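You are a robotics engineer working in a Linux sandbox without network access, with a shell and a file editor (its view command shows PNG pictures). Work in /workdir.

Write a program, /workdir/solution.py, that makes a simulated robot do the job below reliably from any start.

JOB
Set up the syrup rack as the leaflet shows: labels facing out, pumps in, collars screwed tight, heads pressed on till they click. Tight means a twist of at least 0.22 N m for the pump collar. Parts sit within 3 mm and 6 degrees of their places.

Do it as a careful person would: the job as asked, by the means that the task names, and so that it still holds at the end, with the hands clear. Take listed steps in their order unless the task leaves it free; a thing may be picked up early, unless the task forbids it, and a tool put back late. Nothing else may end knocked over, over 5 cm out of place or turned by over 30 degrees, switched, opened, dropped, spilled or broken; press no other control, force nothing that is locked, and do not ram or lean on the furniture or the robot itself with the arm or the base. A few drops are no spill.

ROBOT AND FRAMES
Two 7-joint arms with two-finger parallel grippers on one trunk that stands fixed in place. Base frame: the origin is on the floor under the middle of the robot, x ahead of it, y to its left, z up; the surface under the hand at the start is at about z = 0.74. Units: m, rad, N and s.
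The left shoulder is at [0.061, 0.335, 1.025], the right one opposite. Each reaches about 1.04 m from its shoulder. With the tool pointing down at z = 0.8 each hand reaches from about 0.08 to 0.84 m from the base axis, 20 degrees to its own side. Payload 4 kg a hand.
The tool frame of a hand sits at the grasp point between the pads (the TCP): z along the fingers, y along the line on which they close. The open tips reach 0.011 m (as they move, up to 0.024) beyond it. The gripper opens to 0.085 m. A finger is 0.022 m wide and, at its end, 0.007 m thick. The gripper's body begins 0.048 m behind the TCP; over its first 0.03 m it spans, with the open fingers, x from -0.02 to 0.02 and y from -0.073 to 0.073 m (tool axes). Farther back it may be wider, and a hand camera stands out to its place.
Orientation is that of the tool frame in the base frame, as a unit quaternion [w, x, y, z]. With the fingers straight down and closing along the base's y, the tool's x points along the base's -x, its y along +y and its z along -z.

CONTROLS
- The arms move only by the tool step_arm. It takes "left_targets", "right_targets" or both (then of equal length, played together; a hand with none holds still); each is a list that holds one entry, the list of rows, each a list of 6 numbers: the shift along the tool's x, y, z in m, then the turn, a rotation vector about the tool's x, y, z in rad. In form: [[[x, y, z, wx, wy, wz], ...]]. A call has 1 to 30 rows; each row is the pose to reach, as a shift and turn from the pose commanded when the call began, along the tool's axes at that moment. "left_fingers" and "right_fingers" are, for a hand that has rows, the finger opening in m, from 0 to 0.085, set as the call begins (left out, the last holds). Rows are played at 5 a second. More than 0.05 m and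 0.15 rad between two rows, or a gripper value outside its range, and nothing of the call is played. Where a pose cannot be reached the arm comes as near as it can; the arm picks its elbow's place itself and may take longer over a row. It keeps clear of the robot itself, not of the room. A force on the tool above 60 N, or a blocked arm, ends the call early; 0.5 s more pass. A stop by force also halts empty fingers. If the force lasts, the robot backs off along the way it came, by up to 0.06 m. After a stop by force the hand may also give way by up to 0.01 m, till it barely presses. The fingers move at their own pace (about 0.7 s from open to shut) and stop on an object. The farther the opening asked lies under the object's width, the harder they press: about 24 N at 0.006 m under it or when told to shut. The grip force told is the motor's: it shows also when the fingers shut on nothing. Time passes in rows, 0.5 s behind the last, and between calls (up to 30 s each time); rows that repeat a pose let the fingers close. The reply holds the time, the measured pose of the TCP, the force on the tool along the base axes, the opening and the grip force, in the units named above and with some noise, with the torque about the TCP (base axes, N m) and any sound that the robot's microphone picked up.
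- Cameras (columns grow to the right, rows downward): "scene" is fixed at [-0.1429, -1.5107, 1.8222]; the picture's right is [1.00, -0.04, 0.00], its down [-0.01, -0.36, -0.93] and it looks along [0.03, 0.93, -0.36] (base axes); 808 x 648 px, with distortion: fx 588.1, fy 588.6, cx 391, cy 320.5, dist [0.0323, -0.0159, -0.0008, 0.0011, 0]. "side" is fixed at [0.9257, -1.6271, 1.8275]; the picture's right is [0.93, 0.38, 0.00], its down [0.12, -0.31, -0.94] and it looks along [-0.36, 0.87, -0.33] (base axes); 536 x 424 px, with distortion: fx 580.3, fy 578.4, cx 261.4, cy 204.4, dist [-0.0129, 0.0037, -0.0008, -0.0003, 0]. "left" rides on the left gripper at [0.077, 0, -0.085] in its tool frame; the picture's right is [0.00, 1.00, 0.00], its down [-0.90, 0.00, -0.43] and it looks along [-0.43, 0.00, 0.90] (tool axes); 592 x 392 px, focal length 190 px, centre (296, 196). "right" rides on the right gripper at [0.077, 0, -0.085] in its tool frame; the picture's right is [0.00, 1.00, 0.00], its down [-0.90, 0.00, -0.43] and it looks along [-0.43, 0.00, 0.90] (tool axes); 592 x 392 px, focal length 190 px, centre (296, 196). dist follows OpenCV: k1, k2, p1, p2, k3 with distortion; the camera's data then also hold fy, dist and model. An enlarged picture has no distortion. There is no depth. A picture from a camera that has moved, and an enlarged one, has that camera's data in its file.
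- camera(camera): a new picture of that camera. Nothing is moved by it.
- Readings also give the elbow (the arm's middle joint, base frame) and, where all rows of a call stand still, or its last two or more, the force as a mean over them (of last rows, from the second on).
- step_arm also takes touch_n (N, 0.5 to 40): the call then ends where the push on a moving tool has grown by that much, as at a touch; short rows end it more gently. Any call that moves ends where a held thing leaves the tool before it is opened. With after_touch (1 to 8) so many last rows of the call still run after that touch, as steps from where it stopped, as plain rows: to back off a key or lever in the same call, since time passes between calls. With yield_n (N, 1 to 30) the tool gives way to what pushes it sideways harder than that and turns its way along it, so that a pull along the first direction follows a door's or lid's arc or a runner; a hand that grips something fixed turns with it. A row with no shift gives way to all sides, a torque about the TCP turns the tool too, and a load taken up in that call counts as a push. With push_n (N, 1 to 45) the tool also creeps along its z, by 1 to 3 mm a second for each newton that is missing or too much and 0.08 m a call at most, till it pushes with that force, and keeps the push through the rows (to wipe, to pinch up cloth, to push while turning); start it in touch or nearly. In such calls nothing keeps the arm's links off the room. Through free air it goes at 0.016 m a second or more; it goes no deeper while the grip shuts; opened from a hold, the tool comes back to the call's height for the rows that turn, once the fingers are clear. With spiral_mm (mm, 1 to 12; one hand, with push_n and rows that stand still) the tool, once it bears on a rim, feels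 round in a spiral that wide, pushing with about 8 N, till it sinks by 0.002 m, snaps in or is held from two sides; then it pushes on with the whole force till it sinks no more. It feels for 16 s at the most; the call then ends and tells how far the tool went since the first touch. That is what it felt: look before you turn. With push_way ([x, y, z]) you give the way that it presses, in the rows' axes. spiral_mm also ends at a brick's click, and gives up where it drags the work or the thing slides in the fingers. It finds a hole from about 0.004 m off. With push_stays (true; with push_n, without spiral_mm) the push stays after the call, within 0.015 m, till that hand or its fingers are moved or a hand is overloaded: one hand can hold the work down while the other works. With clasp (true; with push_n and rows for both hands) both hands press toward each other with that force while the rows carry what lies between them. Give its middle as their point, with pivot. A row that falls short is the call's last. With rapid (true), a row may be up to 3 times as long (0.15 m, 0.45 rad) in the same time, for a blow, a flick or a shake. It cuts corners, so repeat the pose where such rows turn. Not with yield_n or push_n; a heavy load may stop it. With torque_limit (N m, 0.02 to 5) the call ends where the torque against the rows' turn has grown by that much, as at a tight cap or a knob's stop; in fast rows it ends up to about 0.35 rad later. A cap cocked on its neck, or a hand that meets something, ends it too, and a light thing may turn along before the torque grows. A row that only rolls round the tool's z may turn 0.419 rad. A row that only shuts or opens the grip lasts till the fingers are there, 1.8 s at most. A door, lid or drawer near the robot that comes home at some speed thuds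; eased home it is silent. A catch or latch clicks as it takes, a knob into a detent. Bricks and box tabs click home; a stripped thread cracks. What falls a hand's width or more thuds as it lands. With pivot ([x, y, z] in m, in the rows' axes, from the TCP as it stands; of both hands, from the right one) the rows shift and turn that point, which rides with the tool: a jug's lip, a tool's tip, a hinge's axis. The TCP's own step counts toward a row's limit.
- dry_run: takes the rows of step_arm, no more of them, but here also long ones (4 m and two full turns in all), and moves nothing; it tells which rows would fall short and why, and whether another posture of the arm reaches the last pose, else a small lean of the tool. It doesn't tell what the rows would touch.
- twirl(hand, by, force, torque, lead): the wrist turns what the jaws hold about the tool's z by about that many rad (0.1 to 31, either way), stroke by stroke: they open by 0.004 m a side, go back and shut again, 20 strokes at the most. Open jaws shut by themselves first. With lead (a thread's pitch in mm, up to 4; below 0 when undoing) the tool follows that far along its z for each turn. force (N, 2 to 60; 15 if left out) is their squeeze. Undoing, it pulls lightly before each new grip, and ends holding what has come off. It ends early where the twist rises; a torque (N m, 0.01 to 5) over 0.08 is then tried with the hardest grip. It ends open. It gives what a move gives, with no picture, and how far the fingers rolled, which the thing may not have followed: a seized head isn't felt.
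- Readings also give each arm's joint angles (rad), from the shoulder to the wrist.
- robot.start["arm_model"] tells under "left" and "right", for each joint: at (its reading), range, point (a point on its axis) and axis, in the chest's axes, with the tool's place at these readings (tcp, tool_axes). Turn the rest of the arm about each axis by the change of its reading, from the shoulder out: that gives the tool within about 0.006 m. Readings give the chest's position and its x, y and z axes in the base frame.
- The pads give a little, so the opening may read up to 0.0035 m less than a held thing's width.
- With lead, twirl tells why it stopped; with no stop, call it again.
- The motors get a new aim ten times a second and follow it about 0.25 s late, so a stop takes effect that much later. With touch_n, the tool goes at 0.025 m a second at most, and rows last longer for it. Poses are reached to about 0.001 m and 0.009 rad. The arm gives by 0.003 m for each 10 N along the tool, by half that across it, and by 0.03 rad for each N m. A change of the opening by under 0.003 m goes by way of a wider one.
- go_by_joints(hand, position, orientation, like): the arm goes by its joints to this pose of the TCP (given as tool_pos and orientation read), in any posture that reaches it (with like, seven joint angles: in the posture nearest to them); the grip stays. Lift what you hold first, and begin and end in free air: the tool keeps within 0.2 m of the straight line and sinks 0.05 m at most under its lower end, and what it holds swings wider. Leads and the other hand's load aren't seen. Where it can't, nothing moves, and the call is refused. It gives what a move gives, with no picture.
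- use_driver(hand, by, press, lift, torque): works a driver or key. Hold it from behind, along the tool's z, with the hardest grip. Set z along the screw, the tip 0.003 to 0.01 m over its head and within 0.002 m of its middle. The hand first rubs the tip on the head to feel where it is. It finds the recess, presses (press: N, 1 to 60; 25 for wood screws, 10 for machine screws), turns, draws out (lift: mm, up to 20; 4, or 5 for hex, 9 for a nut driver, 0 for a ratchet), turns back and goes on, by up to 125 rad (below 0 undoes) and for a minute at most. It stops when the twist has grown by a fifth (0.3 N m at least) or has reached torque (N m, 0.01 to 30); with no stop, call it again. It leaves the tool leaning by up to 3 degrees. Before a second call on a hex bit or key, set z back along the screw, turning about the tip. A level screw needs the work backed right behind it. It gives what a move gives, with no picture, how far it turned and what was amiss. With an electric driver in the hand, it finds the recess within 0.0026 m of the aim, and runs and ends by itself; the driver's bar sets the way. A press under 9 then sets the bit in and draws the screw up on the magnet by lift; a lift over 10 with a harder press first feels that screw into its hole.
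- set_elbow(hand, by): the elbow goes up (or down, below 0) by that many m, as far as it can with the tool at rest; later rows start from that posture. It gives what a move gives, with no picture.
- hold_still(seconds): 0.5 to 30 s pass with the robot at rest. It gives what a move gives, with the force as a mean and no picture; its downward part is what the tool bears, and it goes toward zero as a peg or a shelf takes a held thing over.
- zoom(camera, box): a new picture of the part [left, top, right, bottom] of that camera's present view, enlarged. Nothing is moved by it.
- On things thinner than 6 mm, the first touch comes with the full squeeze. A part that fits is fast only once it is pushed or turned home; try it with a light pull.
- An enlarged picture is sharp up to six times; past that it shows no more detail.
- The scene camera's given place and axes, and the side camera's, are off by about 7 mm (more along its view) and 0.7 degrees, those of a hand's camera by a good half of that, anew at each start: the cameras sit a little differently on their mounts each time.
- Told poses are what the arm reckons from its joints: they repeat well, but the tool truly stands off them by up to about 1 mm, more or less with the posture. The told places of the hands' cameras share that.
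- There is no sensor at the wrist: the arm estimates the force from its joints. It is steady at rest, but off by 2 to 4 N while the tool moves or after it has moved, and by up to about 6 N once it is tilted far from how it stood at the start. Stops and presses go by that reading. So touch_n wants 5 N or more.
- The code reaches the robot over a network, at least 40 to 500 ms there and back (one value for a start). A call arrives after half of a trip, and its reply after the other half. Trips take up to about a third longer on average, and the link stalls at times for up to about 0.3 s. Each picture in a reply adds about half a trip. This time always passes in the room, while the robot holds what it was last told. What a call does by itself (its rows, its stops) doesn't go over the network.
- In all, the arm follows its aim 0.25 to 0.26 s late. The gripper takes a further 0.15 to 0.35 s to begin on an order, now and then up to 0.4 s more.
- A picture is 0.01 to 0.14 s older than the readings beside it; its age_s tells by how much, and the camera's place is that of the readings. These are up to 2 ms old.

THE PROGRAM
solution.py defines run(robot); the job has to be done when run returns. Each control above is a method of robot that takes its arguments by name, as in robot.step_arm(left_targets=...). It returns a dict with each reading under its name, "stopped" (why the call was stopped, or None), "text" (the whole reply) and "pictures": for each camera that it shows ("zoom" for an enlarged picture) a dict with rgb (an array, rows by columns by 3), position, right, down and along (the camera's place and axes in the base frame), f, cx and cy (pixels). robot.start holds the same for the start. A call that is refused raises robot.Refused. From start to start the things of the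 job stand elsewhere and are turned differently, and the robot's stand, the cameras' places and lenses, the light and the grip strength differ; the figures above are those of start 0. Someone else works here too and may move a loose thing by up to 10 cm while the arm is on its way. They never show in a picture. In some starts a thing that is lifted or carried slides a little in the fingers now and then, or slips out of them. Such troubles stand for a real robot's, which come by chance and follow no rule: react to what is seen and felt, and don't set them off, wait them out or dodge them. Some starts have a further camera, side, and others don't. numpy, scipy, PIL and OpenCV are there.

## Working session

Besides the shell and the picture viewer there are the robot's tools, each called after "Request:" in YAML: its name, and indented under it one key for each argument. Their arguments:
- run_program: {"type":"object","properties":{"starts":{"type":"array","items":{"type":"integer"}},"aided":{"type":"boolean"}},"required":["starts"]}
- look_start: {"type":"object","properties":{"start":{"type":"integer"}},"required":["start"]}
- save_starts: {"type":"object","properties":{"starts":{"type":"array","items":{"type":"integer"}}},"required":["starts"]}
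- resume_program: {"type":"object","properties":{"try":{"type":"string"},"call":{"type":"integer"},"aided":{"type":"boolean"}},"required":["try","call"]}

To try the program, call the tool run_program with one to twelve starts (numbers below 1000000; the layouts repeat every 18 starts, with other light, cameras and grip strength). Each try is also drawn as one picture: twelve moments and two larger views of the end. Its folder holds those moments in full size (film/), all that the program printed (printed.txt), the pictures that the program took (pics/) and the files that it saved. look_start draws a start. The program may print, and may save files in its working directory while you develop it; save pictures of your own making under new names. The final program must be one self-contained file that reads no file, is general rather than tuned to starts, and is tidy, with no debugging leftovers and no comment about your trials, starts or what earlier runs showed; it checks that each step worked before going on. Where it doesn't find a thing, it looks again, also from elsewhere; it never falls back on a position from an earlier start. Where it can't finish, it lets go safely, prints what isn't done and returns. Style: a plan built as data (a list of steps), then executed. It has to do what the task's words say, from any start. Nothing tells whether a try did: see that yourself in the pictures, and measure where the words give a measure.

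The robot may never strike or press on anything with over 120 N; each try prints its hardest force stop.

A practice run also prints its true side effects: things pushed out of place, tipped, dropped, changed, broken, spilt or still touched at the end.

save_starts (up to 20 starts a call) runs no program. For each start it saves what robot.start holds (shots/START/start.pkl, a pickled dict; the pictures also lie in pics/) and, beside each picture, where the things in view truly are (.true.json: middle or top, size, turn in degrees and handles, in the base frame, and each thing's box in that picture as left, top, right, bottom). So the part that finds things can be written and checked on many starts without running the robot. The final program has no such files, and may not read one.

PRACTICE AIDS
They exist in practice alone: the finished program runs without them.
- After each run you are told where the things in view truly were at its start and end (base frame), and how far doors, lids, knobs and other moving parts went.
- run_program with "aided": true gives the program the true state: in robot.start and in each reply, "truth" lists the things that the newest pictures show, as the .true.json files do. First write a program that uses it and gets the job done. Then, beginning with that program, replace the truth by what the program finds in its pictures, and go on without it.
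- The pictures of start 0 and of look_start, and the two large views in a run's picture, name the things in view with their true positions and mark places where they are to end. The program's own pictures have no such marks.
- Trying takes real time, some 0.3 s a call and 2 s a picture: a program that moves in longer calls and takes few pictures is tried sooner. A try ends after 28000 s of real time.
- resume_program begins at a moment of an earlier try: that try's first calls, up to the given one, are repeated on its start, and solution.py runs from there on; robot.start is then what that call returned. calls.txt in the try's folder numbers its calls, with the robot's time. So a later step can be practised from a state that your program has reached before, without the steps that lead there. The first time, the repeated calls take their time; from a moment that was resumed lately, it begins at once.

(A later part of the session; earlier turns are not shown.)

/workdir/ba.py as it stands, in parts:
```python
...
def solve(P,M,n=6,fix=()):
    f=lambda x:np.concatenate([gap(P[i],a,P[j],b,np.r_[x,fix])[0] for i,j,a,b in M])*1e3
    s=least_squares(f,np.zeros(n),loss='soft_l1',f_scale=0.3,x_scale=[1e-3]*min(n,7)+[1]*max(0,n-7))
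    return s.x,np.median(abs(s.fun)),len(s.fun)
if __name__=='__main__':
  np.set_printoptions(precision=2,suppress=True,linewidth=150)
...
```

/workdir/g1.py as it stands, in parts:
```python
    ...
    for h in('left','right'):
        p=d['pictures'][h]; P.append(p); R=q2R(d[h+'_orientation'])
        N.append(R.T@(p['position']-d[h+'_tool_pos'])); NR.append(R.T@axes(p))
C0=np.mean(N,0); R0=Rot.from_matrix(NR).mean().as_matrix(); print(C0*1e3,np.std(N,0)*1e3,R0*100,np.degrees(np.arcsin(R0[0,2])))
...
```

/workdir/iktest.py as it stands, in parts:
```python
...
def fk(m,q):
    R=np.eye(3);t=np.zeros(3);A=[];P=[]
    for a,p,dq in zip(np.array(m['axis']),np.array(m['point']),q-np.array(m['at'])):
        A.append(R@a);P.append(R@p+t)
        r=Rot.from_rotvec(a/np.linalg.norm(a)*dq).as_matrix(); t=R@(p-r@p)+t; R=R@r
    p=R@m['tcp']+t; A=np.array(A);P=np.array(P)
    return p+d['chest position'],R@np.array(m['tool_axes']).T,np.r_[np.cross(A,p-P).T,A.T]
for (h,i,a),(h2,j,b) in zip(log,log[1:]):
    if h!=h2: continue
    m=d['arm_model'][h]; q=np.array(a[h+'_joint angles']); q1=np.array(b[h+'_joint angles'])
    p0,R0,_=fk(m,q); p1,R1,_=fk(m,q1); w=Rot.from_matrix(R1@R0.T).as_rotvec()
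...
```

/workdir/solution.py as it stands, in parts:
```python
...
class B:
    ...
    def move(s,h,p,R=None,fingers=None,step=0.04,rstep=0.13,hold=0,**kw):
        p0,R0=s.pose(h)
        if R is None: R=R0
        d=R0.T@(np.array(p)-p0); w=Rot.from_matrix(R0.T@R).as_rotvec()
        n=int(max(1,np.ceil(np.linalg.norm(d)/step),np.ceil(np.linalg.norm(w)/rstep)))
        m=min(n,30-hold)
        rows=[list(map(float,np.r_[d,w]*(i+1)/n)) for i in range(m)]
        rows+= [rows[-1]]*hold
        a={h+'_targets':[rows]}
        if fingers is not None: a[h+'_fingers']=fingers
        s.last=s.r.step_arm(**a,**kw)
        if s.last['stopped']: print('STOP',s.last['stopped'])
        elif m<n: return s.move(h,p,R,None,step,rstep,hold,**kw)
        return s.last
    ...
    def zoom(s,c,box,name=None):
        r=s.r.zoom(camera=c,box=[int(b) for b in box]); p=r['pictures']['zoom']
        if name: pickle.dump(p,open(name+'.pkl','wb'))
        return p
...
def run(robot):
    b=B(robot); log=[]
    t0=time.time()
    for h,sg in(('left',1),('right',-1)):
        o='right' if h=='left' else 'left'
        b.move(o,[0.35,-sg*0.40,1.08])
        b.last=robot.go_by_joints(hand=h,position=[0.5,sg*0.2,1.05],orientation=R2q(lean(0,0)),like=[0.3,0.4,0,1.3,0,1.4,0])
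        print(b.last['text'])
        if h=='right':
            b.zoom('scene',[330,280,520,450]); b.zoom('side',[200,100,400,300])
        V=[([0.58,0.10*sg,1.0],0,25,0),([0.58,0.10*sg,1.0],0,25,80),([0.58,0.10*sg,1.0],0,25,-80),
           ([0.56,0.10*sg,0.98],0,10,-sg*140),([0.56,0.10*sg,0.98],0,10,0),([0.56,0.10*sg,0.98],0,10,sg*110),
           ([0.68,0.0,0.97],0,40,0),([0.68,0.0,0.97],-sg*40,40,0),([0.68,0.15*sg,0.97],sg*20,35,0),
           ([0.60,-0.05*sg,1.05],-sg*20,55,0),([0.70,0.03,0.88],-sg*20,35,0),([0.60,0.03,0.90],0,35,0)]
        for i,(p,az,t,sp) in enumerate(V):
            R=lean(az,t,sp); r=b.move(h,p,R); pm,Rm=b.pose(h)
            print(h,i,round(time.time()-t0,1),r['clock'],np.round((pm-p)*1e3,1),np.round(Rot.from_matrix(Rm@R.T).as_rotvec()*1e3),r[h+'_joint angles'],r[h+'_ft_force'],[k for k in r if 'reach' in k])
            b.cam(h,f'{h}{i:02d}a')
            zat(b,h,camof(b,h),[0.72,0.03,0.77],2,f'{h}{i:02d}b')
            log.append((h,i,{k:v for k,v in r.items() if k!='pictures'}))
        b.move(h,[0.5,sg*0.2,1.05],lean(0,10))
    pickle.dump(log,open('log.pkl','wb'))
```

```bash
cd /workdir
cat > src/00_head.py <<'E'
"""Sets up the syrup rack as its leaflet shows: bottles, pump stems, collars, heads, tags.

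The rack stands at the edge of the arms' reach, so parts are taken with a leaning hand whose
camera looks down on them. Each part is measured before it is gripped, in the fingers, and in
its place.
"""
import cv2
import numpy as np
from scipy.spatial.transform import Rotation

TABLE_Z = 0.74
UP = np.array([0.0, 0.0, 1.0])
OPEN = 0.085


# ---------------------------------------------------------------------------- poses

def turn(vector):
    return Rotation.from_rotvec(vector).as_matrix()


def turn_of(matrix):
    return Rotation.from_matrix(matrix).as_rotvec()


def pose(position, axes=np.eye(3)):
    position, axes = np.asarray(position, float), np.asarray(axes, float)
    out = np.zeros(np.broadcast_shapes(position.shape[:-1], axes.shape[:-2]) + (4, 4))
    out[..., :3, :3], out[..., :3, 3], out[..., 3, 3] = axes, position, 1.0
    return out


def upright(x, y, z, yaw=0.0):
    return pose([x, y, z], turn(UP * yaw))


def inverse(frame):
    return np.linalg.inv(frame)


def apply(frame, points):
    points = np.asarray(points, float)
    if points.ndim == 1:
        return frame[..., :3, :3] @ points + frame[..., :3, 3]
    return points @ np.swapaxes(frame[..., :3, :3], -1, -2) + frame[..., None, :3, 3]


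def shifted(frame, shift):
    return pose(frame[..., :3, 3] + shift, frame[..., :3, :3])


def turned_about(frame, point, vector):
    spin = turn(vector)
    return pose(point - spin @ point, spin) @ frame


def wrap(angle, period=2 * np.pi):
    return (angle + period / 2) % period - period / 2


def yaw_of(frame):
    return np.arctan2(frame[..., 1, 0] - frame[..., 0, 1], frame[..., 0, 0] + frame[..., 1, 1])


def tilt_of(frame):
    return np.arccos(np.clip(frame[..., 2, 2], -1, 1))


def length(vectors):
    return np.linalg.norm(vectors, axis=-1)


def unit(vectors):
    return vectors / np.maximum(length(vectors), 1e-12)[..., None]


def leaning(heading, lean):
    """Tool axes that point down and out along a heading, with the camera on the upper side."""
    heading, lean = np.broadcast_arrays(heading, lean)
    return (turn(heading[..., None] * UP) @ turn(lean[..., None] * np.array([0.0, -1.0, 0.0]))
            @ np.diag([1.0, -1.0, -1.0]))


class Setback(Exception):
    """A step did not go as planned; it may be tried again."""

E
cat > src/10_arm.py <<'E'

# ---------------------------------------------------------------------------- arms

ROW_SHIFT, ROW_TURN, ROW_ROLL = 0.046, 0.14, 0.38
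WRIST_TO_TCP, UPPER_ARM, FOREARM = 0.3095, 0.4208, 0.3143


class Arm:
    """One arm: its readings, its kinematics and the rows that move it."""

    def __init__(self, rig, name):
        start = rig.robot.start
        model = start["arm_model"][name]
        chest = pose(start["chest position"], np.array(start["chest axes"]).T)
        self.rig, self.name = rig, name
        self.zero, self.limits = np.array(model["at"]), np.array(model["range"])
        self.points = apply(chest, model["point"])
        self.axes = unit(np.array(model["axis"]) @ chest[:3, :3].T)
        self.crosses = np.cross(np.eye(3), self.axes[:, None])
        self.tip = chest @ pose(model["tcp"], Rotation.from_matrix(np.array(model["tool_axes"]).T).as_matrix())
        self.shoulder = np.r_[self.points[0, :2], self.points[1, 2]]
        self.side = np.sign(self.shoulder[1])
        self.aim = self.tool
        self.mount = np.zeros(6)

    def reading(self, key):
        return np.array(self.rig.reply[f"{self.name}_{key}"], float)

    @property
    def tool(self):
        return pose(self.reading("tool_pos"), Rotation.from_quat(np.roll(self.reading("orientation"), -1)).as_matrix())

    @property
    def joints(self):
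        return self.reading("joint angles")

    @property
    def gap(self):
        return float(self.reading("finger_gap"))

    @property
    def force(self):
        return self.reading("ft_force")

    def chain(self, joints):
        """Tool pose, joint places and joint axes for joint angles of shape (n, 7)."""
        angles = (joints - self.zero)[..., None, None]
        spins = np.eye(3) + np.sin(angles) * self.crosses + (1 - np.cos(angles)) * (self.crosses @ self.crosses)
        links = pose(self.points - (spins @ self.points[..., None])[..., 0], spins)
        for i in range(1, 7):
            links[:, i] = links[:, i - 1] @ links[:, i]
        points = (links[..., :3, :3] @ self.points[..., None])[..., 0] + links[..., :3, 3]
        return links[:, 6] @ self.tip, points, (links[..., :3, :3] @ self.axes[..., None])[..., 0]

    def follow(self, joints, paths):
        """Joint angles (n, steps, 7) along tool paths (n, steps, 4, 4), and whether each path is kept to."""
        joints = np.tile(joints, (len(paths), 1)) if np.ndim(joints) == 1 else joints
        track, kept = [], np.ones(len(paths), bool)
        for goal in np.swapaxes(paths, 0, 1):
            for share in (0.5, 1.0, 1.0):
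                tool, points, axes = self.chain(joints)
                jacobian = np.concatenate([np.cross(axes, tool[:, None, :3, 3] - points), axes], -1)
                error = np.c_[goal[:, :3, 3] - tool[:, :3, 3],
                              np.cross(tool[:, :3, :3], goal[:, :3, :3], axis=1).sum(-1) / 2]
                normal = np.swapaxes(jacobian, 1, 2) @ jacobian + 1e-5 * np.eye(6)
                step = (jacobian @ np.linalg.solve(normal, error[..., None]))[..., 0]
                joints = joints + share * np.clip(step, -1, 1)
            kept &= abs(step).max(1) < 0.06
            kept &= ((joints > self.limits[:, 0] + 0.06) & (joints < self.limits[:, 1] - 0.06)).all(1)
            track.append(joints)
        return np.stack(track, 1), kept

    def wrist(self, tools):
        return tools[..., :3, 3] - WRIST_TO_TCP * tools[..., :3, 2] - self.shoulder

    def coordinates(self, tool):
        """Place, lean and twist of a tool pose; paths straight in these keep the last joint in its range."""
        back = -tool[:3, 2]
        swing = unit(np.cross(UP, back)) * np.arccos(np.clip(back[2], -1, 1))
        flat = turn(-swing) @ tool[:3, 0]
        wrist = self.wrist(tool)
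        bearing = np.arctan2(wrist[1], wrist[0])
        return np.r_[tool[:3, 3], swing, bearing + wrap(np.arctan2(flat[1], flat[0]) - bearing)]

    def path(self, stops, speed=1.0):
        """Tool poses, one per row, through the stops; the first stop is where the path begins."""
        rows = []
        for first, last in zip(stops, stops[1:]):
            a, b = self.coordinates(first), self.coordinates(last)
            angle = np.hypot(length(b[3:6] - a[3:6]), b[6] - a[6]) + abs(np.cross(a[3:6], b[3:6])[2]) / 2
            count = int(np.ceil(max(length(b[:3] - a[:3]) / ROW_SHIFT, angle / ROW_TURN, 0.01) / speed))
            way = a + (b - a) * np.linspace(0, 1, count + 1)[1:, None]
            rows.append(pose(way[:, :3], turn(way[:, 3:6]) @ leaning(way[:, 6], 0.0)))
        return np.concatenate(rows)

    def rows(self, poses):
        steps = inverse(self.aim) @ np.asarray(poses)
        return [np.c_[steps[:, :3, 3], turn_of(steps[:, :3, :3])].tolist()]

    def play(self, poses, fingers=None, **options):
        return self.rig.play({self: poses}, {self: fingers}, **options)

    def go(self, *stops, speed=1.0, rest=0, **options):
        rows = self.path([self.aim, *stops], speed)
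        return self.play(list(rows) + [rows[-1]] * rest, **options)

    def exact(self, goal):
        """The aim that brings the measured tool pose to the goal."""
        return goal @ inverse(self.tool) @ self.aim


class Rig:
    """The robot's two arms and its newest readings."""

    def __init__(self, robot):
        self.robot, self.reply = robot, robot.start
        self.arms = [Arm(self, "left"), Arm(self, "right")]

    def other(self, arm):
        return self.arms[1 - self.arms.index(arm)]

    def play(self, paths, fingers=None, **options):
        """Plays tool poses on one arm or both; returns why the move ended early, or None."""
        count = max(len(poses) for poses in paths.values())
        paths = {arm: list(poses) + [poses[-1]] * (count - len(poses)) for arm, poses in paths.items()}
        for begin in range(0, count, 30):
            call = dict(options)
            for arm, poses in paths.items():
                call[arm.name + "_targets"] = arm.rows(poses[begin:begin + 30])
                if begin == 0 and fingers and fingers.get(arm) is not None:
                    call[arm.name + "_fingers"] = float(np.clip(fingers[arm], 0, OPEN))
            self.reply = self.robot.step_arm(**call)
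            stop = self.reply["stopped"] or next((key for key in self.reply if "out of reach" in key), None)
            for arm, poses in paths.items():
                if stop or "push_n" in options:
                    arm.aim = arm.tool
                else:
                    aim = poses[begin:begin + 30][-1]
                    miss = inverse(aim) @ arm.tool
                    arm.aim = aim @ pose(0.25 * miss[:3, 3], turn(0.25 * turn_of(miss[:3, :3])))
            if stop:
                return stop
        return None

E
cat > src/20_vision.py <<'E'

# ---------------------------------------------------------------------------- cameras

CAMERA = pose([0.0769, 0.0, -0.0844], turn([0.0, -0.4445, 0.0]) @ turn(UP * np.pi / 2))
MOUNT_SPREAD = np.array([0.003, 0.003, 0.005, 0.006, 0.006, 0.006])

# Straight edges of the open gripper's outline, for the finger at +y (tool frame, mm).
GRIPPER_EDGES = np.array([
    [-10.99, 42.69, 8.33, -10.98, 42.64, -25.21], [9.94, 50.32, 8.95, 9.67, 43.83, 9.35],
    [5.99, 42.44, 10.82, -6.01, 42.30, 10.51], [17.27, 29.42, -66.82, 17.33, 38.58, -56.05],
    [-11.68, 61.50, -42.37, -11.97, 59.75, -57.12], [12.02, 70.52, -64.05, 12.03, 73.25, -42.70],
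    [7.16, 66.27, -33.09, 6.91, 61.27, -31.02], [7.35, 55.47, -22.47, 6.82, 55.77, -8.77],
    [10.21, 11.30, -48.20, 10.09, 6.90, -48.28]]).reshape(-1, 2, 3) / 1000


def mounted(mount):
    return pose(mount[:3], turn(mount[3:6]))


class View:
    """A hand camera's picture, with the camera's place corrected for its mount."""

    def __init__(self, picture, mount, gap):
        axes = np.stack([picture["right"], picture["down"], picture["along"]], 1)
        told = pose(picture["position"], Rotation.from_matrix(axes).as_matrix())
        self.tool, self.gap = told @ inverse(CAMERA), gap
        self.frame = told @ mounted(mount)
        self.eye = self.frame[:3, 3]
        self.focal, self.centre = picture["f"], np.array([picture["cx"], picture["cy"]]) - 0.5
        self.rgb = cv2.GaussianBlur(np.asarray(picture["rgb"], np.float32), (0, 0), 0.7)
        self.size = np.array(self.rgb.shape[1::-1])

    def project(self, points):
        local = (points - self.eye) @ self.frame[:3, :3]
        return self.centre + self.focal * local[..., :2] / np.maximum(local[..., 2:], 0.004)

    def ray(self, pixels):
        flat = (np.asarray(pixels, float) - self.centre) / self.focal
        return np.concatenate([flat, np.ones_like(flat[..., :1])], -1) @ self.frame[:3, :3].T

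    def hit(self, pixels, height):
        """Where the pixels' rays meet the level plane at that height."""
        rays = self.ray(pixels)
        return self.eye + rays * ((height - self.eye[2]) / np.minimum(rays[..., 2:], -1e-3))

    def shows(self, pixels, margin=1):
        return ((pixels >= margin) & (pixels <= self.size - 1 - margin)).all(-1)


def sample(image, pixels, how=cv2.INTER_LINEAR):
    grid = np.asarray(pixels, np.float32)
    if grid.ndim == 2:
        return sample(image, grid[None], how)[0]
    return cv2.remap(image, grid, None, how, borderMode=cv2.BORDER_REPLICATE)


def peaks(strength, offsets, weight=1.0):
    """Offset and height of the best peak in each row of edge strengths."""
    before, here, after = strength[:, :-2], strength[:, 1:-1], strength[:, 2:]
    score = np.where((here > before) & (here >= after), (strength * weight)[:, 1:-1], 0)
    row, at = np.arange(len(strength)), score.argmax(1)
    a, b, c = before[row, at], here[row, at], after[row, at]
    fine = np.clip(0.5 * (a - c) / np.minimum(a - 2 * b + c, -1e-9), -1, 1)
    return offsets[at + 1] + fine * (offsets[1] - offsets[0]), np.where(score[row, at] > 0, b, 0)


def best_shift(strength, offsets, jacobian, spread, count=500):
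    """The change of parameters that lays the most outline points on edges, by shrinking random search."""
    random = np.random.default_rng(0)
    mean, scatter = np.zeros(len(spread)), np.diag(np.square(spread))
    step = offsets[1] - offsets[0]
    for blur in np.geomspace(max(len(offsets) / 16, 1), 0.8, 6):
        soft = np.pad(cv2.GaussianBlur(strength, (0, 1), blur), ((0, 0), (1, 1)))
        tries = random.multivariate_normal(mean, scatter, count)
        at = np.clip(np.round((tries @ jacobian.T - offsets[0]) / step).astype(int) + 1, 0, len(offsets) + 1)
        good = tries[np.argsort(-soft[np.arange(len(soft)), at].sum(1))[:count // 12]]
        mean, scatter = good.mean(0), 1.3 * np.atleast_2d(np.cov(good.T))
    return mean


def robust_step(jacobian, misses, weights, offset, spread, scale):
    """Gauss-Newton step that shrugs off outliers and holds the parameters near their first guess."""
    step, prior = np.zeros(len(spread)), 1 / np.square(spread)
    for widen in (3, 2, 1, 1):
        share = weights / (1 + ((misses - jacobian @ step) / (scale * widen)) ** 2) ** 2 / scale ** 2
        step = np.linalg.solve((jacobian.T * share) @ jacobian + np.diag(prior),
                               (jacobian.T * share) @ misses - prior * offset)
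    return step


def calibrate_mount(pictures):
    """How the hand camera sits on its mount, from the open gripper's outline; also the share of edges found."""
    counts = np.maximum(4, (length(GRIPPER_EDGES[:, 1] - GRIPPER_EDGES[:, 0]) * 1000).astype(int).clip(0, 20))
    points = np.concatenate([np.linspace(a, b, n) for (a, b), n in zip(GRIPPER_EDGES, counts)])
    ahead = points + np.repeat(GRIPPER_EDGES[:, 1] - GRIPPER_EDGES[:, 0], counts, 0) * 0.01
    mirror = np.array([1, -1, 1])
    points, ahead = np.r_[points, ahead * mirror], np.r_[ahead, points * mirror]
    views = [View(picture, np.zeros(6), OPEN) for picture in pictures]

    def pixels(mount, where):
        local = apply(inverse(CAMERA @ mounted(mount)), where)
        return np.concatenate([view.centre + view.focal * local[:, :2] / local[:, 2:] for view in views])

    mount = np.zeros(6)
    for reach, share in ((26, 1.0), (8, 0.4), (3, 0), (2, 0), (2, 0)):
        at = pixels(mount, points)
        normals = unit(pixels(mount, ahead) - at) @ np.array([[0, 1], [-1, 0]])
        jacobian = np.stack([((pixels(mount + 1e-5 * e, points) - at) * normals).sum(1) / 1e-5 for e in np.eye(6)], 1)
        offsets = np.arange(-reach, reach + 0.1, 0.5)
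        lines = np.split(at[:, None] + normals[:, None] * offsets[:, None], len(views))
        grey = np.concatenate([sample(v.rgb.mean(-1), line, cv2.INTER_CUBIC) for v, line in zip(views, lines)])
        inside = np.concatenate([v.shows(line) for v, line in zip(views, lines)])
        if share:
            rise = np.gradient(np.log(grey.clip(0) + 10), axis=1).clip(0) * inside
            mount += best_shift(rise / (rise + 0.1), offsets, jacobian, MOUNT_SPREAD * share, 700)
        else:
            misses, height = peaks(np.gradient(grey, axis=1), offsets)
            found = (height > 3) & inside.all(1)
            with_bias = np.c_[jacobian, np.ones(len(misses))]
            step = robust_step(with_bias, misses, 0.3 * found, np.r_[mount, 0], np.r_[MOUNT_SPREAD, 0.3], 0.35)
            mount += step[:6]
    return mount, np.mean(found & (abs(misses - with_bias @ step) < 0.6))

E
cat > build.sh <<'E'
#!/bin/bash
cd /workdir; cat src/*.py "$@" > solution.py; cat src/*.py > lib.py
E
chmod +x build.sh; mkdir -p x; cat > x/e1.py <<'E'
import pickle,time
def snap(rig,arm,name,X=None,z=1):
    if z==1: p=rig.robot.camera(camera=arm.name)['pictures'][arm.name]
    else:
        l=apply(inverse(arm.tool@CAMERA@mounted(arm.mount)),np.array(X,float)); u=np.array([296,196])+189.6*l[:2]/l[2]
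        s=np.array([592,392])/z; a=np.clip(u-s/2,0,np.array([592,392])-s)
        p=rig.robot.zoom(camera=arm.name,box=[int(v) for v in np.r_[a,a+s]])['pictures']['zoom']
    pickle.dump((p,arm.mount,arm.gap),open(name+'.pkl','wb')); return p
def T(x,y,z,az,t): return pose([x,y,z],leaning(np.radians(az),np.radians(t)))
def begin(robot):
    rig=Rig(robot); L,R=rig.arms
    paths={}
    for a in rig.arms:
        sg=np.sign(a.axes[6]@a.tip[:3,2]); by=-sg*np.sign(a.joints[6])*3.0
        paths[a]=[a.aim@pose([0,0,0],turn(UP*by*s)) for s in np.linspace(0,1,9)[1:]]
    print(rig.play(paths),rig.reply['clock'])
    print(rig.play({a:a.path([a.aim,T(.58,y,1.08,0,28)]) for a,y in((L,.28),(R,-.2))}),rig.reply['clock'],L.joints,R.joints)
    for a in rig.arms:
        p0=robot.start['pictures'][a.name]; p=snap(rig,a,'s1'+a.name); a.mount,q=calibrate_mount([p0,p]); print(a.mount.round(4),q)
        pickle.dump((p0,a.mount,a.gap),open('s0'+a.name+'.pkl','wb'));pickle.dump((p,a.mount,a.gap),open('s1'+a.name+'.pkl','wb'))
    return rig,L,R
E
cat > x/e2.py <<'E'
def run(robot):
    print('T0',time.time())
    tag=[t for t in robot.start['truth'] if t['name']=='cherry tag'][0]['centre']; rx,ry=tag[0]+.22,tag[1]+.117
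    rig,L,R=begin(robot)
    snap(rig,L,'s2left',[rx,ry,.77],2);snap(rig,R,'s2right',[rx,ry,.77],2); snap(rig,L,'s3left',[rx+.12,ry-.1,.82],4)
    print(rig.play({a:a.path([a.aim,T(rx+.07,y,1.04,np.degrees(np.arctan2(y-a.shoulder[1],.8)),45)]) for a,y in((L,ry+.32),(R,ry-.26))}),rig.reply['clock'],L.joints,R.joints)
    for a in rig.arms: snap(rig,a,'s4'+a.name)
    print('T1',time.time())
E
./build.sh x/e1.py x/e2.py; cat > t.py <<'E'
from lib import *
import pickle,time,glob
np.set_printoptions(precision=2,suppress=True,linewidth=150)
S,xs=pickle.load(open('grip.pkl','rb')); k=0;E=[];t=time.time()
for s in range(38):
    d=pickle.load(open(f'shots/{s}/start.pkl','rb'))
    for h in('left','right'):
        m,q=calibrate_mount([d['pictures'][h]]); E.append(np.r_[(m-xs[k])*1e3,q]);k+=1
E=np.array(E);print(E.std(0),abs(E).max(0),E[:,6].min(),(time.time()-t)/76)
for h in('left','right'):
    E=np.array([np.r_[calibrate_mount([pickle.load(open(f,'rb'))])] for f in sorted(glob.glob(f'runs/004_start2/{h}*a.pkl'))])*1e3; print(E.mean(0),E.std(0))
E
python3 t.py
```

```text
[0.26 0.14 0.17 1.15 1.81 0.94 0.09] [ 1.67  1.    1.39  5.33 11.21  5.92  0.99] 0.6064814814814815 0.03636520787289268
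[  2.5    0.11  -2.89  -0.16   0.64 -12.37 918.21] [ 0.04  0.03  0.03  0.48  0.36  0.18 28.31]
[ -0.75  -2.29  -4.26   2.42  -1.46  -1.02 908.18] [ 0.03  0.02  0.03  0.41  0.17  0.15 16.24]
```

Request:
run_program:
  starts: [1,3,9]
  aided: true

```text
start 1: the program ran to its end; ended at 10 s after 10 calls; force stops 0; side effects: none; picture: runs/006_start1/film.png
truly, at the start (base frame, m): caramel bottle middle [0.698, 0.345, 0.806], turned 13.0 degrees; pump stem middle [0.66, -0.215, 0.83], turned -90.0 degrees; caramel tag middle [0.535, 0.041, 0.763], turned -90.0 degrees; banana bottle middle [0.553, 0.454, 0.806], turned -39.0 degrees; pump stem middle [0.66, -0.275, 0.83], turned -90.0 degrees; banana tag middle [0.535, 0.197, 0.763], turned -90.0 degrees; cherry bottle middle [0.695, 0.442, 0.806], turned -47.0 degrees; pump stem middle [0.73, -0.215, 0.83], turned -90.0 degrees; cherry tag middle [0.535, -0.037, 0.763], turned -90.0 degrees; mint bottle middle [0.444, 0.083, 0.806], turned -165.0 degrees; pump stem middle [0.73, -0.275, 0.83], turned -90.0 degrees; mint tag middle [0.535, 0.119, 0.763], turned -90.0 degrees; pump collar middle [0.58, 0.28, 0.749], turned 102.0 degrees; pump head middle [0.598, 0.149, 0.752], turned -179.0 degrees; pump collar middle [0.592, -0.092, 0.749], turned 173.0 degrees; pump head middle [0.843, -0.291, 0.752], turned 154.0 degrees
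truly, at the end (base frame, m): caramel bottle middle [0.698, 0.345, 0.806], turned 13.0 degrees; pump stem middle [0.66, -0.215, 0.83], turned -90.0 degrees; caramel tag middle [0.535, 0.041, 0.763], turned -90.0 degrees; banana bottle middle [0.553, 0.454, 0.806], turned -39.0 degrees; pump stem middle [0.66, -0.275, 0.83], turned -90.0 degrees; banana tag middle [0.535, 0.197, 0.763], turned -90.0 degrees; cherry bottle middle [0.695, 0.442, 0.806], turned -47.0 degrees; pump stem middle [0.73, -0.215, 0.83], turned -90.0 degrees; cherry tag middle [0.535, -0.037, 0.763], turned -90.0 degrees; mint bottle middle [0.444, 0.083, 0.806], turned -165.0 degrees; pump stem middle [0.73, -0.275, 0.83], turned -90.0 degrees; mint tag middle [0.535, 0.119, 0.763], turned -90.0 degrees; pump collar middle [0.58, 0.28, 0.749], turned 102.0 degrees; pump head middle [0.598, 0.149, 0.752], turned -179.0 degrees; pump collar middle [0.592, -0.092, 0.749], turned 173.0 degrees; pump head middle [0.843, -0.291, 0.752], turned 154.0 degrees
T0 1798036803.3499715
None 3.3
None 5.1 [ 0.482  0.185  0.426  1.67  -0.047  0.82  -0.058] [ 1.248  0.433  1.347  1.635 -0.51   0.937  0.18 ]
[-0.0024  0.0022  0.005  -0.0021 -0.0092  0.0055] 0.8101851851851852
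[-0.0006  0.0001 -0.0051  0.0042 -0.002   0.0002] 0.9652777777777778
None 9.0 [ 0.056  0.649  0.276  1.265 -0.377  0.48   0.276] [ 0.616  0.771  0.857  1.236 -1.004  0.672  0.625]
T1 1798036824.005918

start 3: the program ran to its end; ended at 7 s after 10 calls; force stops 0; side effects: none; picture: runs/006_start3/film.png
truly, at the start (base frame, m): caramel bottle middle [0.598, 0.271, 0.806], turned -148.0 degrees; pump stem middle [0.66, -0.215, 0.83], turned -90.0 degrees; caramel tag middle [0.535, 0.041, 0.763], turned -90.0 degrees; banana bottle middle [0.954, 0.352, 0.806], turned -61.0 degrees; pump stem middle [0.66, -0.275, 0.83], turned -90.0 degrees; banana tag middle [0.535, 0.197, 0.763], turned -90.0 degrees; cherry bottle middle [0.717, 0.461, 0.806], turned 126.0 degrees; pump stem middle [0.73, -0.215, 0.83], turned -90.0 degrees; cherry tag middle [0.535, -0.037, 0.763], turned -90.0 degrees; mint bottle middle [0.649, 0.162, 0.806], turned -111.0 degrees; pump stem middle [0.73, -0.275, 0.83], turned -90.0 degrees; mint tag middle [0.535, 0.119, 0.763], turned -90.0 degrees; pump collar middle [0.747, 0.307, 0.749], turned 130.0 degrees; pump head middle [0.566, -0.284, 0.752], turned 81.0 degrees; pump collar middle [0.586, 0.384, 0.749], turned 126.0 degrees; pump head middle [0.445, 0.002, 0.752], turned 176.0 degrees
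truly, at the end (base frame, m): caramel bottle middle [0.598, 0.271, 0.806], turned -148.0 degrees; pump stem middle [0.66, -0.215, 0.83], turned -90.0 degrees; caramel tag middle [0.535, 0.041, 0.763], turned -90.0 degrees; banana bottle middle [0.954, 0.352, 0.806], turned -61.0 degrees; pump stem middle [0.66, -0.275, 0.83], turned -90.0 degrees; banana tag middle [0.535, 0.197, 0.763], turned -90.0 degrees; cherry bottle middle [0.717, 0.461, 0.806], turned 126.0 degrees; pump stem middle [0.73, -0.215, 0.83], turned -90.0 degrees; cherry tag middle [0.535, -0.037, 0.763], turned -90.0 degrees; mint bottle middle [0.649, 0.162, 0.806], turned -111.0 degrees; pump stem middle [0.73, -0.275, 0.83], turned -90.0 degrees; mint tag middle [0.535, 0.119, 0.763], turned -90.0 degrees; pump collar middle [0.747, 0.307, 0.749], turned 130.0 degrees; pump head middle [0.566, -0.284, 0.752], turned 81.0 degrees; pump collar middle [0.586, 0.384, 0.749], turned 126.0 degrees; pump head middle [0.445, 0.002, 0.752], turned 176.0 degrees
T0 1798036803.361684
None 3.2
None 4.5 [-0.534  0.281 -0.859  1.639  0.431  0.874 -0.459] [ 1.258  0.463  1.396  1.63  -0.562  0.967  0.223]
[ 0.0039 -0.0052  0.0046  0.0055 -0.0005 -0.006 ] 0.6481481481481481
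[-0.0008 -0.0033 -0.0019 -0.0053  0.0011 -0.0035] 0.8541666666666666
None 6.8 [-0.405  0.724 -0.611  1.237  0.773  0.567 -0.517] [ 0.637  0.791  0.92   1.232 -1.063  0.707  0.649]
T1 1798036820.9160645

start 9: the program ran to its end; ended at 13 s after 10 calls; force stops 0; side effects: none; picture: runs/006_start9/film.png
truly, at the start (base frame, m): caramel bottle middle [0.642, 0.359, 0.806], turned 164.0 degrees; pump stem middle [0.66, -0.265, 0.83], turned -90.0 degrees; caramel tag middle [0.535, -0.009, 0.763], turned -90.0 degrees; banana bottle middle [0.739, 0.436, 0.806], turned -121.0 degrees; pump stem middle [0.66, -0.325, 0.83], turned -90.0 degrees; banana tag middle [0.535, 0.147, 0.763], turned -90.0 degrees; cherry bottle middle [0.723, 0.276, 0.806], turned 47.0 degrees; pump stem middle [0.73, -0.265, 0.83], turned -90.0 degrees; cherry tag middle [0.535, -0.087, 0.763], turned -90.0 degrees; mint bottle middle [0.482, 0.241, 0.806], turned 174.0 degrees; pump stem middle [0.73, -0.325, 0.83], turned -90.0 degrees; mint tag middle [0.535, 0.069, 0.763], turned -90.0 degrees; pump collar middle [0.814, 0.314, 0.749], turned 52.0 degrees; pump head middle [0.662, -0.071, 0.752], turned -10.0 degrees; pump collar middle [0.433, -0.023, 0.749], turned -24.0 degrees; pump head middle [0.628, 0.012, 0.752], turned 163.0 degrees
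truly, at the end (base frame, m): caramel bottle middle [0.642, 0.359, 0.806], turned 164.0 degrees; pump stem middle [0.66, -0.265, 0.83], turned -90.0 degrees; caramel tag middle [0.535, -0.009, 0.763], turned -90.0 degrees; banana bottle middle [0.739, 0.436, 0.806], turned -121.0 degrees; pump stem middle [0.66, -0.325, 0.83], turned -90.0 degrees; banana tag middle [0.535, 0.147, 0.763], turned -90.0 degrees; cherry bottle middle [0.723, 0.276, 0.806], turned 47.0 degrees; pump stem middle [0.73, -0.265, 0.83], turned -90.0 degrees; cherry tag middle [0.535, -0.087, 0.763], turned -90.0 degrees; mint bottle middle [0.482, 0.241, 0.806], turned 174.0 degrees; pump stem middle [0.73, -0.325, 0.83], turned -90.0 degrees; mint tag middle [0.535, 0.069, 0.763], turned -90.0 degrees; pump collar middle [0.814, 0.314, 0.749], turned 52.0 degrees; pump head middle [0.662, -0.071, 0.752], turned -10.0 degrees; pump collar middle [0.433, -0.023, 0.749], turned -24.0 degrees; pump head middle [0.628, 0.012, 0.752], turned 163.0 degrees
T0 1798036806.1289537
None 3.5
None 5.6 [ 1.129  0.415  1.431  1.686 -0.613  0.962  0.433] [ 1.211  0.387  1.251  1.637 -0.422  0.904  0.108]
[ 0.0025  0.0002  0.0013  0.0027  0.0005 -0.0013] 0.8217592592592593
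[-0.0039  0.0006 -0.0001 -0.0006  0.0054 -0.0013] 0.8865740740740741
None 11.6 [ 0.466  0.785  0.997  1.295 -1.147  0.733  0.735] [ 0.527  0.731  0.775  1.264 -0.927  0.632  0.606]
T1 1798036830.3343956
```

```bash
cd /workdir
cat > x/e2.py <<'E'
def run(robot):
    rig,L,R=begin(robot)
    for a in rig.arms:
        rig.reply=robot.set_elbow(hand=a.name,by=0.2); print(rig.reply['clock'],a.joints,rig.reply['stopped'])
    R.go(T(.42,-.42,1.1,0,10))
    def go(a,*t,**k): print(a.go(T(*t),**k),a.joints)
    go(L,.72,.45,.93,10,35); snap(rig,L,'b1',[.743,.46,.86],4)
    go(L,.66,.44,.93,10,65); go(L,.66,.44,.83,10,70); snap(rig,L,'b2',[.743,.46,.815],2);snap(rig,L,'b3',[.743,.46,.86],6)
    go(L,.66,.44,.97,10,50); go(L,.66,.32,.97,0,40); go(L,.69,.322,.80,0,35); snap(rig,L,'c1',[.714,.322,.75],6); snap(rig,L,'b4',[.829,.316,.8],1)
    go(L,.66,.3,.97,0,35); go(L,.68,.03,.95,0,35); go(L,.68,.03,.84,0,35); snap(rig,L,'r1',[.70,.03,.77],2.5); 
    go(L,.57,-.02,.84,-20,30); go(L,.57,-.03,.80,-20,30); snap(rig,L,'h1',[.587,-.032,.755],4); snap(rig,L,'r2',[.70,.0,.77],2); snap(rig,L,'h2',[.554,-.115,.755],4)
    go(L,.55,-.1,.97,-40,50); go(L,.56,-.2,.87,-45,75); snap(rig,L,'p1',[.61,-.265,.84],1.6);snap(rig,L,'p2',[.61,-.265,.89],5)
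    go(L,.56,-.2,.97,-45,50); go(L,.63,-.28,.96,-45,42); snap(rig,L,'p3',[.645,-.295,.88],2)
    for g in(.06,.038,.025,.01):
        go(L,.63,-.1,.98,-30,42,fingers=g,rest=3); snap(rig,L,'g%d'%(g*1000))
E
./build.sh x/e1.py x/e2.py; cat > show.py <<'E'
import sys,pickle,cv2,numpy as np
def load(f):
    from lib import View
    return View(*pickle.load(open(f,'rb'))[:3])
def grid(ims,cols,out='v/a.png',sc=1):
    ims=[cv2.resize(np.ascontiguousarray(i).astype(np.uint8),None,fx=sc,fy=sc,interpolation=cv2.INTER_AREA if sc<1 else cv2.INTER_CUBIC) for i in ims]
    H=max(i.shape[0] for i in ims);W=max(i.shape[1] for i in ims); R=(len(ims)+cols-1)//cols
    M=np.zeros((R*H,cols*W,3),np.uint8)
    for k,i in enumerate(ims): M[k//cols*H:k//cols*H+i.shape[0],k%cols*W:k%cols*W+i.shape[1]]=i[...,::-1]
    cv2.imwrite(out,M)
if __name__=='__main__':
    d=sys.argv[1]; ims=[]
    for n in sys.argv[4:]:
        im=pickle.load(open(f'{d}/{n}.pkl','rb'))[0]['rgb'].copy(); cv2.putText(im,n,(3,14),0,0.5,(255,255,0),1); ims.append(im)
    grid(ims,int(sys.argv[2]),sc=float(sys.argv[3]))
E
```

```text
(no output)
```

Request:
run_program:
  starts: [2]
  aided: true

```text
start 2: the program ran to its end; ended at 58 s after 42 calls; force stops 0; side effects: none; picture: runs/007_start2/film.png
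truly, at the start (base frame, m): caramel bottle middle [0.401, 0.189, 0.806], turned -82.0 degrees; pump stem middle [0.61, -0.265, 0.83], turned -90.0 degrees; caramel tag middle [0.485, -0.009, 0.763], turned -90.0 degrees; banana bottle middle [0.743, 0.46, 0.806], turned -10.0 degrees; pump stem middle [0.61, -0.325, 0.83], turned -90.0 degrees; banana tag middle [0.485, 0.147, 0.763], turned -90.0 degrees; cherry bottle middle [0.829, 0.316, 0.806], turned 94.0 degrees; pump stem middle [0.68, -0.265, 0.83], turned -90.0 degrees; cherry tag middle [0.485, -0.087, 0.763], turned -90.0 degrees; mint bottle middle [0.385, 0.33, 0.806], turned -18.0 degrees; pump stem middle [0.68, -0.325, 0.83], turned -90.0 degrees; mint tag middle [0.485, 0.069, 0.763], turned -90.0 degrees; pump collar middle [0.714, 0.322, 0.749], turned -171.0 degrees; pump head middle [0.587, -0.032, 0.752], turned 147.0 degrees; pump collar middle [0.552, 0.163, 0.749], turned 119.0 degrees; pump head middle [0.554, -0.115, 0.752], turned -33.0 degrees
truly, at the end (base frame, m): caramel bottle middle [0.401, 0.189, 0.806], turned -82.0 degrees; pump stem middle [0.61, -0.265, 0.83], turned -90.0 degrees; caramel tag middle [0.485, -0.009, 0.763], turned -90.0 degrees; banana bottle middle [0.743, 0.46, 0.806], turned -10.0 degrees; pump stem middle [0.61, -0.325, 0.83], turned -90.0 degrees; banana tag middle [0.485, 0.147, 0.763], turned -90.0 degrees; cherry bottle middle [0.829, 0.316, 0.806], turned 94.0 degrees; pump stem middle [0.68, -0.265, 0.83], turned -90.0 degrees; cherry tag middle [0.485, -0.087, 0.763], turned -90.0 degrees; mint bottle middle [0.385, 0.33, 0.806], turned -18.0 degrees; pump stem middle [0.68, -0.325, 0.83], turned -90.0 degrees; mint tag middle [0.485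, 0.069, 0.763], turned -90.0 degrees; pump collar middle [0.714, 0.322, 0.749], turned -171.0 degrees; pump head middle [0.587, -0.032, 0.752], turned 147.0 degrees; pump collar middle [0.552, 0.163, 0.749], turned 119.0 degrees; pump head middle [0.554, -0.115, 0.752], turned -33.0 degrees
None 3.3
None 4.9 [ 1.138  0.424  1.452  1.691 -0.635  0.967  0.45 ] [ 1.244  0.435  1.347  1.632 -0.51   0.946  0.176]
[ 0.0025  0.0001 -0.0029 -0.0002  0.0007 -0.0126] 0.9467592592592593
[-0.0007 -0.0023 -0.0043  0.0022 -0.0016 -0.0011] 0.9259259259259259
8.0 [ 0.925  0.248  1.009  1.688 -0.291  0.841  0.159] None
10.1 [ 0.986  0.274  0.857  1.63  -0.147  0.85  -0.131] None
None [ 0.187  0.658  0.597  1.613 -0.897  0.468  0.744]
None [-0.763  0.829 -0.822  2.227 -0.319 -0.962  0.702]
None [-0.693  1.199 -0.682  2.231 -0.026 -1.351  0.67 ]
None [-0.702  0.529 -0.712  2.012 -0.96  -0.363  1.122]
None [-0.492  0.51  -0.731  1.866 -1.929 -0.386  2.047]
None [-0.316  0.855 -0.51   1.824 -1.232 -0.346  1.412]
None [-0.515  0.579 -0.881  1.768 -2.047 -0.585  2.173]
None [ 0.197  0.794 -0.745  1.395 -1.932 -0.923  1.791]
None [ 0.255  0.922 -0.611  1.503 -1.716 -0.764  1.52 ]
None [ 0.237  0.833 -0.723  1.733 -1.721 -0.654  1.676]
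None [ 0.291  0.902 -0.66   1.728 -1.607 -0.623  1.552]
None [ 0.197  0.642 -0.805  1.869 -1.199 -0.461  1.403]
None [ 0.267  1.276 -0.897  1.878 -0.094 -1.126  0.895]
None [ 0.419  0.74  -0.674  1.607 -1.457 -0.394  1.698]
None [ 0.483  1.089 -1.011  0.96  -1.854 -0.826  2.48 ]
None [ 0.192  0.799 -0.929  1.482 -1.772 -0.724  2.011]
None [ 0.192  0.801 -0.927  1.484 -1.768 -0.723  2.009]
None [ 0.192  0.799 -0.927  1.484 -1.768 -0.723  2.009]
None [ 0.19   0.799 -0.927  1.487 -1.765 -0.717  2.014]
```

```bash
cd /workdir && python3 show.py runs/007_start2 3 0.9 b1 b2 b3 c1 r1 h1 p1 p2 p3 g60 g25 g10
```

```text
(no output)
```

View /workdir/v/a.png

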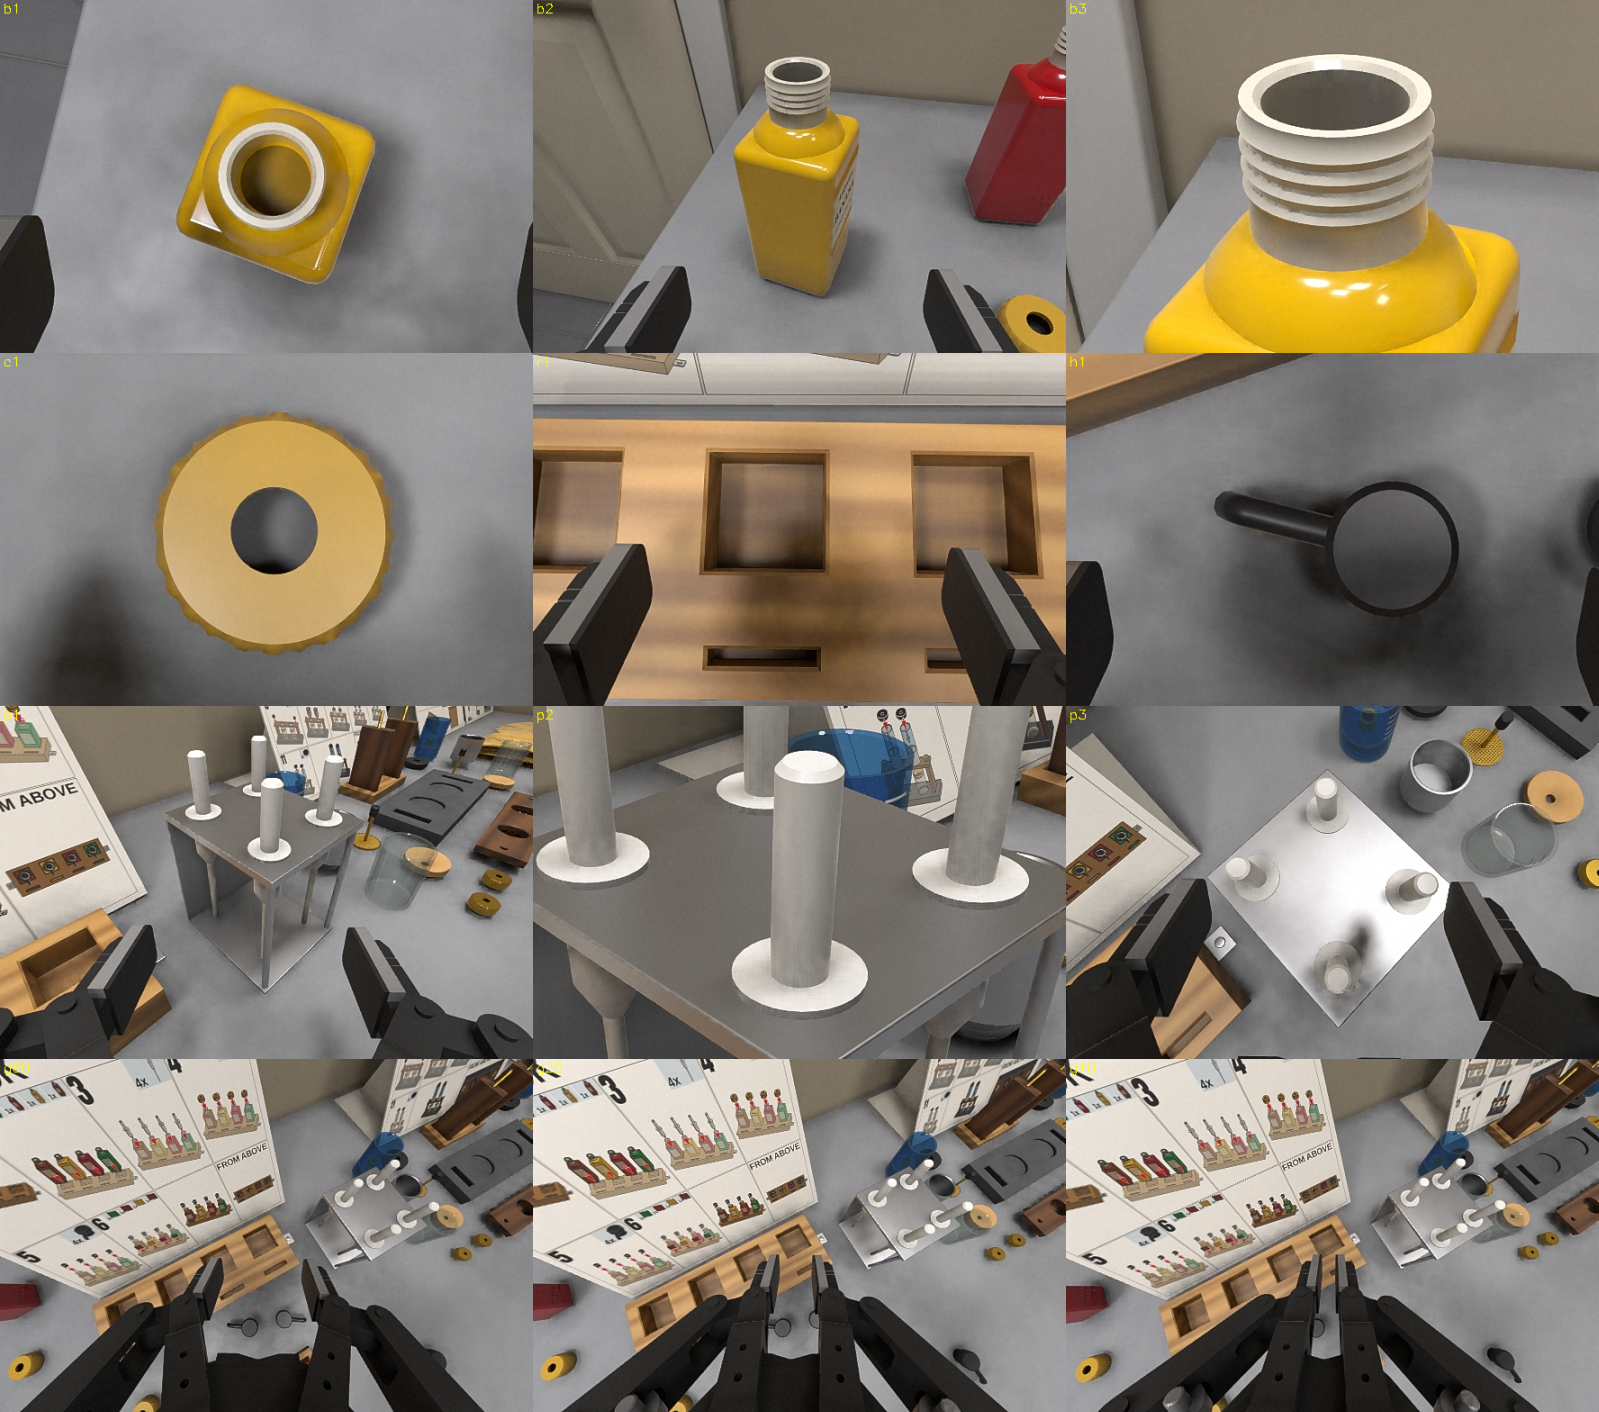

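```bash
cd /workdir && cat >> show.py <<'E'
def rect(v,o,ex,ey,xr,yr,res,step,label=2):
    xs=np.arange(xr[0],xr[1],res);ys=np.arange(yr[1],yr[0],-res)
    P=np.array(o)+(xs[None,:,None]*np.array(ex)+ys[:,None,None]*np.array(ey))/1000
    from lib import sample
    im=sample(v.rgb,v.project(P),cv2.INTER_CUBIC).clip(0,255).astype(np.uint8); ov=im.copy()
    for k in range(int(np.ceil(xr[0]/step)),int(xr[1]/step)+1):
        u=int(round((k*step-xr[0])/res)); cv2.line(ov,(u,0),(u,9999),(0,255,255),1)
    for k in range(int(np.ceil(yr[0]/step)),int(yr[1]/step)+1):
        u=int(round((yr[1]-k*step)/res)); cv2.line(ov,(0,u),(9999,u),(0,255,255),1)
    im=cv2.addWeighted(im,.72,ov,.28,0)
    for k in range(int(np.ceil(xr[0]/step)),int(xr[1]/step)+1):
        if k%label==0: cv2.putText(im,str(k*step),(int((k*step-xr[0])/res)+1,10),0,.35,(255,0,0),1)
    for k in range(int(np.ceil(yr[0]/step)),int(yr[1]/step)+1):
        if k%label==0: cv2.putText(im,str(k*step),(0,int((yr[1]-k*step)/res)-1),0,.35,(255,0,0),1)
    return im
def vert(v,xy,xr,zr,res,step):
    d=np.r_[np.array(xy)-v.eye[:2],0]; d/=np.linalg.norm(d)
    return rect(v,[*xy,.74],[d[1],-d[0],0],[0,0,1],xr,zr,res,step)
def tri(vs,us):
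    A=0;b=0
    for v,u in zip(vs,us):
        d=v.ray(u);d/=np.linalg.norm(d);M=np.eye(3)-np.outer(d,d);A=A+M;b=b+M@v.eye
    return np.linalg.solve(A,b)
E
cat > t.py <<'E'
from show import *
from lib import *
L=lambda n:load(f'runs/007_start2/{n}.pkl')
m=np.array([2.5,.11,-2.89,-.16,.64,-12.37])*1e-3
C=lambda n:View(pickle.load(open(f'runs/004_start2/{n}.pkl','rb')),m,.085)
a=[vert(L('b2'),(.743,.46),(-40,40),(-15,145),.25,5),vert(L('b3'),(.743,.46),(-25,25),(95,145),.1,2),vert(L('p1'),(.61,-.265),(-30,30),(-10,180),.3,5),vert(L('h2'),(.554+.0076,-.115+.0117),(-45,25),(-25,45),.14,5)]
H=640;a=[np.pad(i,((0,H-i.shape[0]),(0,0),(0,0))) for i in a]; top=np.hstack(a)
b=np.hstack([rect(C('left00b'),(.705,.03,.77),(0,-1,0),(1,0,0),(-190,190),(-90,70),.45,10),rect(L('r1'),(.705,.03,.77),(0,-1,0),(1,0,0),(-70,70),(-90,70),.45,10),rect(L('p3'),(.645,-.295,.868),(0,-1,0),(1,0,0),(-70,70),(-80,80),.45,10)])
grid([top,b],1); im=cv2.imread('v/a.png'); cv2.imwrite('v/a.png',im[:H+b.shape[0]])
E
python3 t.py
```

```text
(no output)
```

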